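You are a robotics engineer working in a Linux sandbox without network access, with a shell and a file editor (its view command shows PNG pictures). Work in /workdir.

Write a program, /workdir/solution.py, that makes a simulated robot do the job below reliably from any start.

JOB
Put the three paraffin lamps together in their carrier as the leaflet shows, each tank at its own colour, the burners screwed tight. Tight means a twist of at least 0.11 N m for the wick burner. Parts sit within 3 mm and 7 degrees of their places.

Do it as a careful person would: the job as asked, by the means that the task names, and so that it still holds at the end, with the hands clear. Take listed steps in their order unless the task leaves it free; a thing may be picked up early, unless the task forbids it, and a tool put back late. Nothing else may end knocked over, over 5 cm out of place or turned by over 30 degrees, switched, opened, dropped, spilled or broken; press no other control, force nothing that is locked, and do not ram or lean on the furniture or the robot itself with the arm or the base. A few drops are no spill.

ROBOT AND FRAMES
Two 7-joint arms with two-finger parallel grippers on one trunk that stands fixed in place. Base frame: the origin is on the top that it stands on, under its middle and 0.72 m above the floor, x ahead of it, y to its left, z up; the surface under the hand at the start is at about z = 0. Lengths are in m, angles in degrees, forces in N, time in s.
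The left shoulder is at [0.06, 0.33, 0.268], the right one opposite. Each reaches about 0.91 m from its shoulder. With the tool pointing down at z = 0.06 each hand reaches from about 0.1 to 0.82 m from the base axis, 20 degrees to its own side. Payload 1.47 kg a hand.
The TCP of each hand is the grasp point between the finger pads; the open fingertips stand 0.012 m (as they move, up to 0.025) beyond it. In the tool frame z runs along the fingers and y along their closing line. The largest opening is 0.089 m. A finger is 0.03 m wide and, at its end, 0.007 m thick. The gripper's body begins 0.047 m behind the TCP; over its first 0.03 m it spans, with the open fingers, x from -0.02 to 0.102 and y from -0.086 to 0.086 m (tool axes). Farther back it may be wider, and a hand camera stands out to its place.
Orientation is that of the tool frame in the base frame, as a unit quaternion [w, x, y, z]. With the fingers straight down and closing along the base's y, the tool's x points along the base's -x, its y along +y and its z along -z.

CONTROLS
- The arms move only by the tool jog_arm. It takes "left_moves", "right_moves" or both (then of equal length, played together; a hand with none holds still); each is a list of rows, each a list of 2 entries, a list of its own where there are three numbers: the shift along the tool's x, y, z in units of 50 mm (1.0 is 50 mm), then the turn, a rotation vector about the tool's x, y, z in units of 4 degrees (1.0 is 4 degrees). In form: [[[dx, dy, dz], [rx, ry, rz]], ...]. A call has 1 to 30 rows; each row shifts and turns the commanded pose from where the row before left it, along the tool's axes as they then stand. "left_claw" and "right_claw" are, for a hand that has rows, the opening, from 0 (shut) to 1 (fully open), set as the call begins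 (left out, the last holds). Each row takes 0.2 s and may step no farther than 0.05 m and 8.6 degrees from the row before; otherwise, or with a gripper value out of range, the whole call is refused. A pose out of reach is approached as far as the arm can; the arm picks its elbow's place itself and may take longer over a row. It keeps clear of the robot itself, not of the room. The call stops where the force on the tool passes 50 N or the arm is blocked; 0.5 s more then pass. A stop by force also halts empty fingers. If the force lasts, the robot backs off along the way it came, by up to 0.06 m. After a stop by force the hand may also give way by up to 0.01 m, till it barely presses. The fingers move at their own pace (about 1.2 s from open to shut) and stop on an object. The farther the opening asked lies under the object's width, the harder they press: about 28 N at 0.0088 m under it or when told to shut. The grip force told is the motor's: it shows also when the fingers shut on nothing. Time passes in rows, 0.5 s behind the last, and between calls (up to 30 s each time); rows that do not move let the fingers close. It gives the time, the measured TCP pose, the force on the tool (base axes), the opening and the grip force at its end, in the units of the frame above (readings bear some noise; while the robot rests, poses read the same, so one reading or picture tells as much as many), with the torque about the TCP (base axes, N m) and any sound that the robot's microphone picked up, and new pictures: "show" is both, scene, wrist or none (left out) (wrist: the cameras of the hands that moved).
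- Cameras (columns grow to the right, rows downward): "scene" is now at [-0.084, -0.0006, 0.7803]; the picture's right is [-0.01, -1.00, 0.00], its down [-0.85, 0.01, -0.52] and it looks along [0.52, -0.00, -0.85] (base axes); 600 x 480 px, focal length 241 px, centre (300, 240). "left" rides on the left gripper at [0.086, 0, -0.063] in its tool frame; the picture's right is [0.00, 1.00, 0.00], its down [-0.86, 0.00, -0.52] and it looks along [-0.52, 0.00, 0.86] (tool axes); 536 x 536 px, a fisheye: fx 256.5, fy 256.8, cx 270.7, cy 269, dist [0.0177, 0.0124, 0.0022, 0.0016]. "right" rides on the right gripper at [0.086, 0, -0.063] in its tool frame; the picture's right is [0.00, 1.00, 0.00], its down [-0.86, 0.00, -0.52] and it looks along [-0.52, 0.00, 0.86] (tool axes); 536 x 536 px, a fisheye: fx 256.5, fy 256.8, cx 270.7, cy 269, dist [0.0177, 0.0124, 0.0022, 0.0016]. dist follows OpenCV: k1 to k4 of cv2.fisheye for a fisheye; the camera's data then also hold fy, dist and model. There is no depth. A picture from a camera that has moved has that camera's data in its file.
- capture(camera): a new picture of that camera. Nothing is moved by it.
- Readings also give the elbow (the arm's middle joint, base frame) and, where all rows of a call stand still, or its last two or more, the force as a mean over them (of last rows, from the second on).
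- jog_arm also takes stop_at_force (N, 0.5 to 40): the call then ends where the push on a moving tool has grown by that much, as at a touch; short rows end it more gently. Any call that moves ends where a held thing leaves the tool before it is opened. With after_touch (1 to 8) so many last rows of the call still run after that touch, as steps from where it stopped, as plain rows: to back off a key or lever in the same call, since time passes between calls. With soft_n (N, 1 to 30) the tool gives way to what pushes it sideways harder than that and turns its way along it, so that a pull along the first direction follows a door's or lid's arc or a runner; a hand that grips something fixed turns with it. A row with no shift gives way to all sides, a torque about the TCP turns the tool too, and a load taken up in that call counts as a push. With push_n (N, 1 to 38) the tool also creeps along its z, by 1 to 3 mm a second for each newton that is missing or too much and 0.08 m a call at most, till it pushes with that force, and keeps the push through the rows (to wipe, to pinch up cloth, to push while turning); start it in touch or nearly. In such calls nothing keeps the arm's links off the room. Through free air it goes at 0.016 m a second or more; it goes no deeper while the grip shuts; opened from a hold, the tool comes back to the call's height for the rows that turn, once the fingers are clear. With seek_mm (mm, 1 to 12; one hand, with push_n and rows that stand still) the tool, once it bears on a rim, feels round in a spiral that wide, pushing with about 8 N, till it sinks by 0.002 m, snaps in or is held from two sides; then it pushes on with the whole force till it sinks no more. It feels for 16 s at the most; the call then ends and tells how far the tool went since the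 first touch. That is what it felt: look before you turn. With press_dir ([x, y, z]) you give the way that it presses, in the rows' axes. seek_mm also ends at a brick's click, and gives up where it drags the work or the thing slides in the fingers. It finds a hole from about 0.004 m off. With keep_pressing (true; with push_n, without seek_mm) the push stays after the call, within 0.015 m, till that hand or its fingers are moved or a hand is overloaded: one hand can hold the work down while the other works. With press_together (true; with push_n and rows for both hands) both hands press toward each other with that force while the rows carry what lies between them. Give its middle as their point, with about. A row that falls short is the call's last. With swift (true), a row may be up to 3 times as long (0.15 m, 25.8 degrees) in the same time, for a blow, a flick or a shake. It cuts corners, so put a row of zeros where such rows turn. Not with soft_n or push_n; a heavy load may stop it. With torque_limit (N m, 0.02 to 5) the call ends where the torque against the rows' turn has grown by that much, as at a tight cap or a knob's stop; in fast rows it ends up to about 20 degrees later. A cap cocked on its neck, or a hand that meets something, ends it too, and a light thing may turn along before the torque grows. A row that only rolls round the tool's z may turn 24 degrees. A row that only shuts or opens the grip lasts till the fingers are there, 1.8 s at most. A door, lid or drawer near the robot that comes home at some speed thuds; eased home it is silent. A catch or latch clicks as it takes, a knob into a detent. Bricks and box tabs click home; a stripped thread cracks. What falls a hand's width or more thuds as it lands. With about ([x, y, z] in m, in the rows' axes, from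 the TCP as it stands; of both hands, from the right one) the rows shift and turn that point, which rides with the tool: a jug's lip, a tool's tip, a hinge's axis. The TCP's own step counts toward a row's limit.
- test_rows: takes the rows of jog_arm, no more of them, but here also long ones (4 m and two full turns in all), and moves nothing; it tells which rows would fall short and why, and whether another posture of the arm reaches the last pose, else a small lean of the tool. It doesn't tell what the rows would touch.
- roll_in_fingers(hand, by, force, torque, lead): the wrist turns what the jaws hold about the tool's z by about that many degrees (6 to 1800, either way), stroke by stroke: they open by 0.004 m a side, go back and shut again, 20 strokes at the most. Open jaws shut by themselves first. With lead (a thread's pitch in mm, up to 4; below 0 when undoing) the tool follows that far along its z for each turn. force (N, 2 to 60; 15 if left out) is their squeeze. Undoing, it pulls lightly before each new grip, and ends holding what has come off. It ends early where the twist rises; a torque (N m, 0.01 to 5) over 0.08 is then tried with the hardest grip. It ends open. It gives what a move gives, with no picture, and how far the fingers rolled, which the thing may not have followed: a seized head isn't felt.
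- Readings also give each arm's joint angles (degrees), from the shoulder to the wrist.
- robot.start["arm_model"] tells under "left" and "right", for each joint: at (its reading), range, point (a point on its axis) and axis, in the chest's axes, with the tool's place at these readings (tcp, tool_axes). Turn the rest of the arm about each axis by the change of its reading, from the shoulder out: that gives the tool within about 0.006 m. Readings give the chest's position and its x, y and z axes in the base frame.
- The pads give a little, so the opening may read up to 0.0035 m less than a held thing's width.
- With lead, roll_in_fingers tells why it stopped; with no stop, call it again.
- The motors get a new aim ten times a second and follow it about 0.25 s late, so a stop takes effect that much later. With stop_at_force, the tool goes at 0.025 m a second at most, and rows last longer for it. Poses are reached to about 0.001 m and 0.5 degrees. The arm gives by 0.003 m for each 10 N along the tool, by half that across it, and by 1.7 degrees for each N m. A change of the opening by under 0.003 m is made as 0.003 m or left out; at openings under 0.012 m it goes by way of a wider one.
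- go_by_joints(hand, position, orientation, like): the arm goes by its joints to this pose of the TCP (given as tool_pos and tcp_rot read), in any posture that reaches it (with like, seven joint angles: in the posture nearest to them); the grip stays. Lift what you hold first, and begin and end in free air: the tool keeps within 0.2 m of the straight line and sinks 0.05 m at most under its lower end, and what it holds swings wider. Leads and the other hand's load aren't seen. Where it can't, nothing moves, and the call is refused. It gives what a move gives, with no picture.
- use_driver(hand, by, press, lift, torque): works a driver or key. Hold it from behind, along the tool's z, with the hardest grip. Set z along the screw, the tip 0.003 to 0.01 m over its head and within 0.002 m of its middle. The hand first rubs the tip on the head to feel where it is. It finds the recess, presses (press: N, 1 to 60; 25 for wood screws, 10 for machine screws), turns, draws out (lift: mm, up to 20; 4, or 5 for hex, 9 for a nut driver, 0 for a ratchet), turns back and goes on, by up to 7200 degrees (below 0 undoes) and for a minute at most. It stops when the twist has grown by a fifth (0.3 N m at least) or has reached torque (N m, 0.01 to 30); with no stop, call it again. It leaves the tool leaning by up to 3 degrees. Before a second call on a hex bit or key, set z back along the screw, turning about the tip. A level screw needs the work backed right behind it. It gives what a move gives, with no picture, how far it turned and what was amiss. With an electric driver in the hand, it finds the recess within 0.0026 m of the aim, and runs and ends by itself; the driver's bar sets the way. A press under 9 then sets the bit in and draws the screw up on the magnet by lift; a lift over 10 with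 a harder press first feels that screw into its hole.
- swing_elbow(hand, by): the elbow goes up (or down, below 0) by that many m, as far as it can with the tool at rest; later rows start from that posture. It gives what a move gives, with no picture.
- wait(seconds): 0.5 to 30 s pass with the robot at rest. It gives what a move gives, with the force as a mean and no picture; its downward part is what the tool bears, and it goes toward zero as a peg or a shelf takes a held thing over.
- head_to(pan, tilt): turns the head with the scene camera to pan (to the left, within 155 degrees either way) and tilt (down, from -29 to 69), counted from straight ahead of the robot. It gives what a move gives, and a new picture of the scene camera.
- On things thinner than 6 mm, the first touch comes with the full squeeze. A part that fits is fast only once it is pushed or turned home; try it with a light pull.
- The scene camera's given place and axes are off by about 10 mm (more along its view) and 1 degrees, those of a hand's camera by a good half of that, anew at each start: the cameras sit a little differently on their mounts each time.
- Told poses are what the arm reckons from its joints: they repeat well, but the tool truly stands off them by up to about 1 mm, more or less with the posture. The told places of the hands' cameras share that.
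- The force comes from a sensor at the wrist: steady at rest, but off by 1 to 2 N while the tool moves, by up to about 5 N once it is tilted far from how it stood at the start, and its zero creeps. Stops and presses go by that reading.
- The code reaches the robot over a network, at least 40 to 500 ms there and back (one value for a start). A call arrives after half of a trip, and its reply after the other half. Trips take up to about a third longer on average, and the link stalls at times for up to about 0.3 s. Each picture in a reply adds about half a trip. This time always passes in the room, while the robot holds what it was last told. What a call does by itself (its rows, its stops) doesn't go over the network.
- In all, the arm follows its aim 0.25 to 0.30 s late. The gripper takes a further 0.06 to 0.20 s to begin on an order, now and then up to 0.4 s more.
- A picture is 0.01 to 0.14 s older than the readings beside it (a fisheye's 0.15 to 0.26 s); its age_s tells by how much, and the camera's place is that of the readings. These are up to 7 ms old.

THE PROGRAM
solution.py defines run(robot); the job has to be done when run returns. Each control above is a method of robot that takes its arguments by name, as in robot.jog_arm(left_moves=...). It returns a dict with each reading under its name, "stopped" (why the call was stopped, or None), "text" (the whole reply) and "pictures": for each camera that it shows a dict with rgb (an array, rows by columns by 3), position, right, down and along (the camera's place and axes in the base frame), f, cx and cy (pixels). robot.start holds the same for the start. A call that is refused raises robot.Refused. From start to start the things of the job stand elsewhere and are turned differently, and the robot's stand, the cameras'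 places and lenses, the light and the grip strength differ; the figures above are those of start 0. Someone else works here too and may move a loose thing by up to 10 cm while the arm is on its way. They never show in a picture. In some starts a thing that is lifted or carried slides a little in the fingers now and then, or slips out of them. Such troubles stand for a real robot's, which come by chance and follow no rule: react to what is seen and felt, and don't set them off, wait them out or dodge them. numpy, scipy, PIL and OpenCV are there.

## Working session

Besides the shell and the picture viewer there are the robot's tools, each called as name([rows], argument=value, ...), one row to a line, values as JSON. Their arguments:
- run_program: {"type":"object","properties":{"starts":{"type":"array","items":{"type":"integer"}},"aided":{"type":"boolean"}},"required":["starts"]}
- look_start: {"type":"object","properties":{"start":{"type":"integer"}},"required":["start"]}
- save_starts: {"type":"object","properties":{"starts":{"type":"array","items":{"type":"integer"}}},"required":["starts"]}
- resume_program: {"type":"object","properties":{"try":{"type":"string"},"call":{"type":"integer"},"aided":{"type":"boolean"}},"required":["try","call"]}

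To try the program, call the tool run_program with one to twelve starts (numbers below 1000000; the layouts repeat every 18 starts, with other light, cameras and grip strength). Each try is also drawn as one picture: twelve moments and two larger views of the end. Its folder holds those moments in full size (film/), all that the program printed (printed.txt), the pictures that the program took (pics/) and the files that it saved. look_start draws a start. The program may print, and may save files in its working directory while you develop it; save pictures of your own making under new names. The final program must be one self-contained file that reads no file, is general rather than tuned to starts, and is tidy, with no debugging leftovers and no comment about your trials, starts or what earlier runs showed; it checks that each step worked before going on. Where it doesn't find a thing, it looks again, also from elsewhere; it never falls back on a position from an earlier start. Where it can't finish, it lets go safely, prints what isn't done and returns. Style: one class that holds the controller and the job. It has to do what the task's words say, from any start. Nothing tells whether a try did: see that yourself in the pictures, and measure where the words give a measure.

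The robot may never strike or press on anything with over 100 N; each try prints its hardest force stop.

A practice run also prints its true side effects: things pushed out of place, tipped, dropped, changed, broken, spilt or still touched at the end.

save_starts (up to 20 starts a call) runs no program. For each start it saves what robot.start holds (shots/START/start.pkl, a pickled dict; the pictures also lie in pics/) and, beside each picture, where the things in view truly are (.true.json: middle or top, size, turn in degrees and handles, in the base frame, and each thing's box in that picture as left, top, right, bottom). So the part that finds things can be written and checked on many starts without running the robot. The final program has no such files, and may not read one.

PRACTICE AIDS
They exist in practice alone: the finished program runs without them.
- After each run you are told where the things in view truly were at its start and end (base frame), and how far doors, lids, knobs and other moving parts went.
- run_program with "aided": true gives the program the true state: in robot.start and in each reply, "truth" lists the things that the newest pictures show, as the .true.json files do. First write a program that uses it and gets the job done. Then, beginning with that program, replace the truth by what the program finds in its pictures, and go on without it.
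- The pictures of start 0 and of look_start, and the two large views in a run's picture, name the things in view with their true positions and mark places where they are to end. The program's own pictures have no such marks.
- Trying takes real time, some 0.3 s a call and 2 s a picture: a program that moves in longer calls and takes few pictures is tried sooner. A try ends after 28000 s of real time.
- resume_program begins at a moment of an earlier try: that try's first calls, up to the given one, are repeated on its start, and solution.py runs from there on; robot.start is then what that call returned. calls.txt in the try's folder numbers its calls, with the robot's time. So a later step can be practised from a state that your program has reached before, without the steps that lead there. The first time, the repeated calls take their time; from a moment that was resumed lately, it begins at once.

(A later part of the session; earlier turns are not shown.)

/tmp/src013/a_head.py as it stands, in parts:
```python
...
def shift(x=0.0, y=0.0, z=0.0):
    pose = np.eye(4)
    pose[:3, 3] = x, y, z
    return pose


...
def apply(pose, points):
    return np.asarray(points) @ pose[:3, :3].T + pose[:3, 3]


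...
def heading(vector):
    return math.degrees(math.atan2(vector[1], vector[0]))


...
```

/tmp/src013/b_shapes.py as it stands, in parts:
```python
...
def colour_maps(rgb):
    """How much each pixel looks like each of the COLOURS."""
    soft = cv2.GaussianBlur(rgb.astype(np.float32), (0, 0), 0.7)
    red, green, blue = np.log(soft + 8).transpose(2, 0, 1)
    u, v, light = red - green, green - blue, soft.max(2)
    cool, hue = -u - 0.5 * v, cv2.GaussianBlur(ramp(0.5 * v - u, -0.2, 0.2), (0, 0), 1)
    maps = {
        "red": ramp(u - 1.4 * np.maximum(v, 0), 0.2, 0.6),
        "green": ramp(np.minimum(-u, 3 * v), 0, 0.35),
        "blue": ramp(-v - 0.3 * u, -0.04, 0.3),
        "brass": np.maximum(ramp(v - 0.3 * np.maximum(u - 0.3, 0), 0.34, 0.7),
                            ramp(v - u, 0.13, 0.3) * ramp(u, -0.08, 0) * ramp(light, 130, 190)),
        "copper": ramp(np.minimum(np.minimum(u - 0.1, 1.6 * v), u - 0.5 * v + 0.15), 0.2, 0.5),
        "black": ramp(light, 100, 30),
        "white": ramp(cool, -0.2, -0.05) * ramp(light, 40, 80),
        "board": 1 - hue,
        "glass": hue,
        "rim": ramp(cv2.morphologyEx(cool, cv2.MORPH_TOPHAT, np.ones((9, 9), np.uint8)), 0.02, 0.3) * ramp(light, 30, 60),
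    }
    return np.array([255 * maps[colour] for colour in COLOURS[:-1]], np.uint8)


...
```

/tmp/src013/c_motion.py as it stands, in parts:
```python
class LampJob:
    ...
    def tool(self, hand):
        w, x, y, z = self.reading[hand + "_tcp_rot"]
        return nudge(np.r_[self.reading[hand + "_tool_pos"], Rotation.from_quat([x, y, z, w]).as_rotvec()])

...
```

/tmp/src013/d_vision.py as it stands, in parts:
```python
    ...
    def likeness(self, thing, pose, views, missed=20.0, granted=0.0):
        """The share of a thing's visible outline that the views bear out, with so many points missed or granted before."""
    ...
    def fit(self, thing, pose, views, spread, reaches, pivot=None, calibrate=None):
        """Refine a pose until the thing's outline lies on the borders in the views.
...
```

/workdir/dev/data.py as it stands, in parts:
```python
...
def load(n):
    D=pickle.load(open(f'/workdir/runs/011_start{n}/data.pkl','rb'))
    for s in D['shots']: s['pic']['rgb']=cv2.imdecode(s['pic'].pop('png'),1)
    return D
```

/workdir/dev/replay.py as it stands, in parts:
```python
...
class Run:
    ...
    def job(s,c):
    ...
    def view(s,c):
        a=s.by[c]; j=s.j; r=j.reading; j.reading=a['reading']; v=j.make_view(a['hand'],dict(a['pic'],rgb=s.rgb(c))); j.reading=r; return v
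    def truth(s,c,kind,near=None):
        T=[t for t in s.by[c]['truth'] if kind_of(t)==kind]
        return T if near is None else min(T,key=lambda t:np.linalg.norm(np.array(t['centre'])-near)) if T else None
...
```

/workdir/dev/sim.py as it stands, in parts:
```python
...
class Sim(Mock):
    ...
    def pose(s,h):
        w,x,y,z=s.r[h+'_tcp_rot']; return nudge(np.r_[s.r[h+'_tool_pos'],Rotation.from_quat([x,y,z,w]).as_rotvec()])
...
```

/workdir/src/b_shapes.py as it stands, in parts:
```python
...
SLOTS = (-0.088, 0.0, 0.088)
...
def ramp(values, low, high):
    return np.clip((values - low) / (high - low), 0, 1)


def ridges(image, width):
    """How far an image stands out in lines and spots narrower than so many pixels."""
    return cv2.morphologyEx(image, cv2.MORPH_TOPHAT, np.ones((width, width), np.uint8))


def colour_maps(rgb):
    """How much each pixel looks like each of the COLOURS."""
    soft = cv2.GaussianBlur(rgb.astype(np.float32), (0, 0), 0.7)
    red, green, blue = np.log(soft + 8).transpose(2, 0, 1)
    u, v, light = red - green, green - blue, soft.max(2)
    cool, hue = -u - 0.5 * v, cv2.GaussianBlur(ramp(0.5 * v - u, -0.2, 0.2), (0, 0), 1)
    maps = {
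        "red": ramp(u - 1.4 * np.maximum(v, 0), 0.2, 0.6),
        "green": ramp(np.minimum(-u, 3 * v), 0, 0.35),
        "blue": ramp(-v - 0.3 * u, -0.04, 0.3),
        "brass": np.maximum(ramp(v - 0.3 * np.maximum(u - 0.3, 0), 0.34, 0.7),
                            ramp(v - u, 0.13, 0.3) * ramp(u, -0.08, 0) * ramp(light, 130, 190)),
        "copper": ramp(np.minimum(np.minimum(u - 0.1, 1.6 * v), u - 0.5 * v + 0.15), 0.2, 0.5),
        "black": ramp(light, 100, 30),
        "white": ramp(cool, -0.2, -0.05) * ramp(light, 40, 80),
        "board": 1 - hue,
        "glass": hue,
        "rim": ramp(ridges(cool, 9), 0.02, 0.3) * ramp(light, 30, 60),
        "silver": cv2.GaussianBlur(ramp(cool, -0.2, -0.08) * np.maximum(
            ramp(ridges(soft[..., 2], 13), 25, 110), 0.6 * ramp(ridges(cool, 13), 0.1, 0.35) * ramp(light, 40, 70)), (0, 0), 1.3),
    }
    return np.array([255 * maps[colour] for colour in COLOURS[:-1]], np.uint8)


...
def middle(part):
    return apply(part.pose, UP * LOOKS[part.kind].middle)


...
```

```bash
cd /workdir; export OMP_NUM_THREADS=1 OPENBLAS_NUM_THREADS=1; cp /tmp/src013/b_shapes.py src/b_shapes.py; python - <<'E'
p='/workdir/src/b_shapes.py'; s=open(p).read()
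s=s.replace('''ramp(cv2.morphologyEx(cool, cv2.MORPH_TOPHAT, np.ones((9, 9), np.uint8)), 0.02, 0.3)''','''ramp(ridges(cool, 9), 0.02, 0.3)''')
s=s.replace('''def colour_maps(rgb):''','''def ridges(image, width):
    """How far an image stands out in lines and spots narrower than so many pixels."""
    return cv2.morphologyEx(image, cv2.MORPH_TOPHAT, np.ones((width, width), np.uint8))


def colour_maps(rgb):''')
open(p,'w').write(s)
E
cat > dev/refl2.py <<'E'
exec(open('/workdir/dev/replay.py').read())
RS={}
for name,n,conf in pickle.load(open('/tmp/refl.pkl','rb')):
    if conf: continue
    R=RS.get(name) or Run(name); RS={name:R}; cs=[c for c in R.by if c<=n]
    j=R.job(n); V=[R.view(c) for c in cs[-2:]]
    part=min([t for t in j.things if t.kind=='reflector'],key=lambda t:np.linalg.norm(middle(t)-V[-1].tool[:3,3])); t=R.truth(n,'reflector',middle(part))
    rail=[u for u in j.things if u.kind=='rail'][0]; g=min([rail.pose@shift(x,0,.008) for x in SLOTS],key=lambda p:np.linalg.norm(p[:3,3]-part.pose[:3,3]))
    txt=''
    for spread,reaches in (([1,1,.1,.1,1.5,1],(4,3,2,1.5,1)),([6,6,.1,.1,0.7,3],(12,9,6,4,3,2,1.5,1))):
        p=j.fit(part,g,V,spread,reaches,g); a=j.likeness(part,p,V); lean=np.degrees(np.arcsin(p[:3,2]@g[:3,0])); e=(np.array(t['centre'])-apply(p,[0,0,.0465]))@g[:3,:3]
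        foot=(np.array(t['centre'])-p[:3,3])@g[:3,0]+0.0385*np.radians(t['tilt'])
        txt+=' | like %.2f lean %4.1f slot %4.1f y %4.1f yaw %4.1f'%(a,lean,foot*1e3,e[1]*1e3,(t['yaw']+90-heading(p[:3,0])+90)%180-90)
    print(name[-2:],n,'tilt',t['tilt'],'prior slot %5.1f'%(((np.array(t['centre'])-g[:3,3])@g[:3,0]+0.0385*np.radians(t['tilt']))*1e3),txt)
E
python dev/refl2.py
```

```text
37 276 tilt 1 prior slot  -1.0  | like 0.39 lean -1.7 slot -0.5 y -0.4 yaw -0.1 | like 0.38 lean -0.1 slot  2.1 y -1.4 yaw  0.4
37 292 tilt 1 prior slot  -1.0  | like 0.35 lean -1.9 slot -0.5 y -0.5 yaw -0.0 | like 0.39 lean -0.1 slot  2.4 y -0.9 yaw  0.4
37 308 tilt 1 prior slot  -6.0  | like 0.00 lean -0.0 slot -6.0 y  0.5 yaw -1.0 | like 0.40 lean -0.2 slot  2.1 y -2.6 yaw  0.1
39 242 tilt 1 prior slot  -0.7  | like 0.39 lean -1.3 slot -0.4 y  0.1 yaw -0.1 | like 0.44 lean -0.1 slot  1.7 y -0.8 yaw  0.8
39 258 tilt 0 prior slot  -4.4  | like 0.31 lean -2.0 slot -3.7 y  0.4 yaw -1.1 | like 0.44 lean -0.1 slot -0.5 y -0.1 yaw -0.4
39 329 tilt 2 prior slot  -5.0  | like 0.00 lean  0.0 slot -5.0 y  1.5 yaw -1.1 | like 0.39 lean -0.2 slot  3.1 y -0.6 yaw -1.2
39 332 tilt 2 prior slot  -5.0  | like 0.00 lean  0.0 slot -5.1 y  1.5 yaw -1.1 | like 0.38 lean -0.2 slot  2.6 y  1.4 yaw -0.5
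47 235 tilt 1 prior slot  -0.4  | like 0.32 lean -1.4 slot -0.1 y -0.1 yaw -0.2 | like 0.43 lean -0.1 slot  2.3 y -2.0 yaw  0.4
47 251 tilt 2 prior slot  -3.8  | like 0.01 lean -0.0 slot -3.7 y -0.0 yaw -1.1 | like 0.44 lean -0.2 slot  2.5 y -1.5 yaw -0.4
47 267 tilt 2 prior slot  -6.8  | like 0.00 lean -1.2 slot -6.4 y -2.2 yaw -1.1 | like 0.36 lean -0.2 slot  3.8 y -1.6 yaw -0.0
49 253 tilt 1 prior slot  -1.4  | like 0.51 lean -1.6 slot -0.9 y  1.3 yaw -0.1 | like 0.50 lean -0.1 slot  1.6 y  1.9 yaw -0.8
49 269 tilt 1 prior slot  -2.4  | like 0.42 lean -1.9 slot -1.9 y  1.4 yaw -0.2 | like 0.45 lean -0.1 slot  1.2 y -0.2 yaw  0.3
49 291 tilt 2 prior slot  -4.7  | like 0.01 lean  0.0 slot -4.7 y  2.8 yaw -1.1 | like 0.38 lean -0.2 slot  3.1 y  1.4 yaw -0.8
49 294 tilt 2 prior slot  -4.7  | like 0.01 lean  0.0 slot -4.7 y  2.8 yaw -1.1 | like 0.36 lean -0.2 slot  2.8 y  3.3 yaw -1.1
50 245 tilt 1 prior slot  -1.5  | like 0.40 lean -1.7 slot -1.0 y -0.4 yaw -0.1 | like 0.45 lean -0.1 slot  1.7 y -1.4 yaw  0.5
50 261 tilt 0 prior slot  -4.2  | like 0.29 lean -2.0 slot -3.6 y -0.0 yaw -0.2 | like 0.37 lean -0.1 slot -0.4 y -0.5 yaw  0.1
50 277 tilt 2 prior slot  -5.9  | like 0.20 lean -2.7 slot -5.1 y  2.2 yaw -1.2 | like 0.28 lean -0.1 slot -0.7 y  1.2 yaw -1.3
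51 316 tilt 1 prior slot  -0.4  | like 0.43 lean -1.5 slot  0.2 y -0.4 yaw -0.0 | like 0.48 lean -0.0 slot  2.7 y  0.0 yaw -0.3
51 333 tilt 0 prior slot  -3.1  | like 0.30 lean -1.9 slot -2.5 y -0.3 yaw -0.0 | like 0.42 lean -0.1 slot  0.7 y -0.4 yaw  0.3
51 358 tilt 5 prior slot  -7.7  | like 0.00 lean -0.0 slot -7.7 y -4.2 yaw -0.0 | like 0.41 lean -0.3 slot  5.9 y -0.0 yaw -0.2
```

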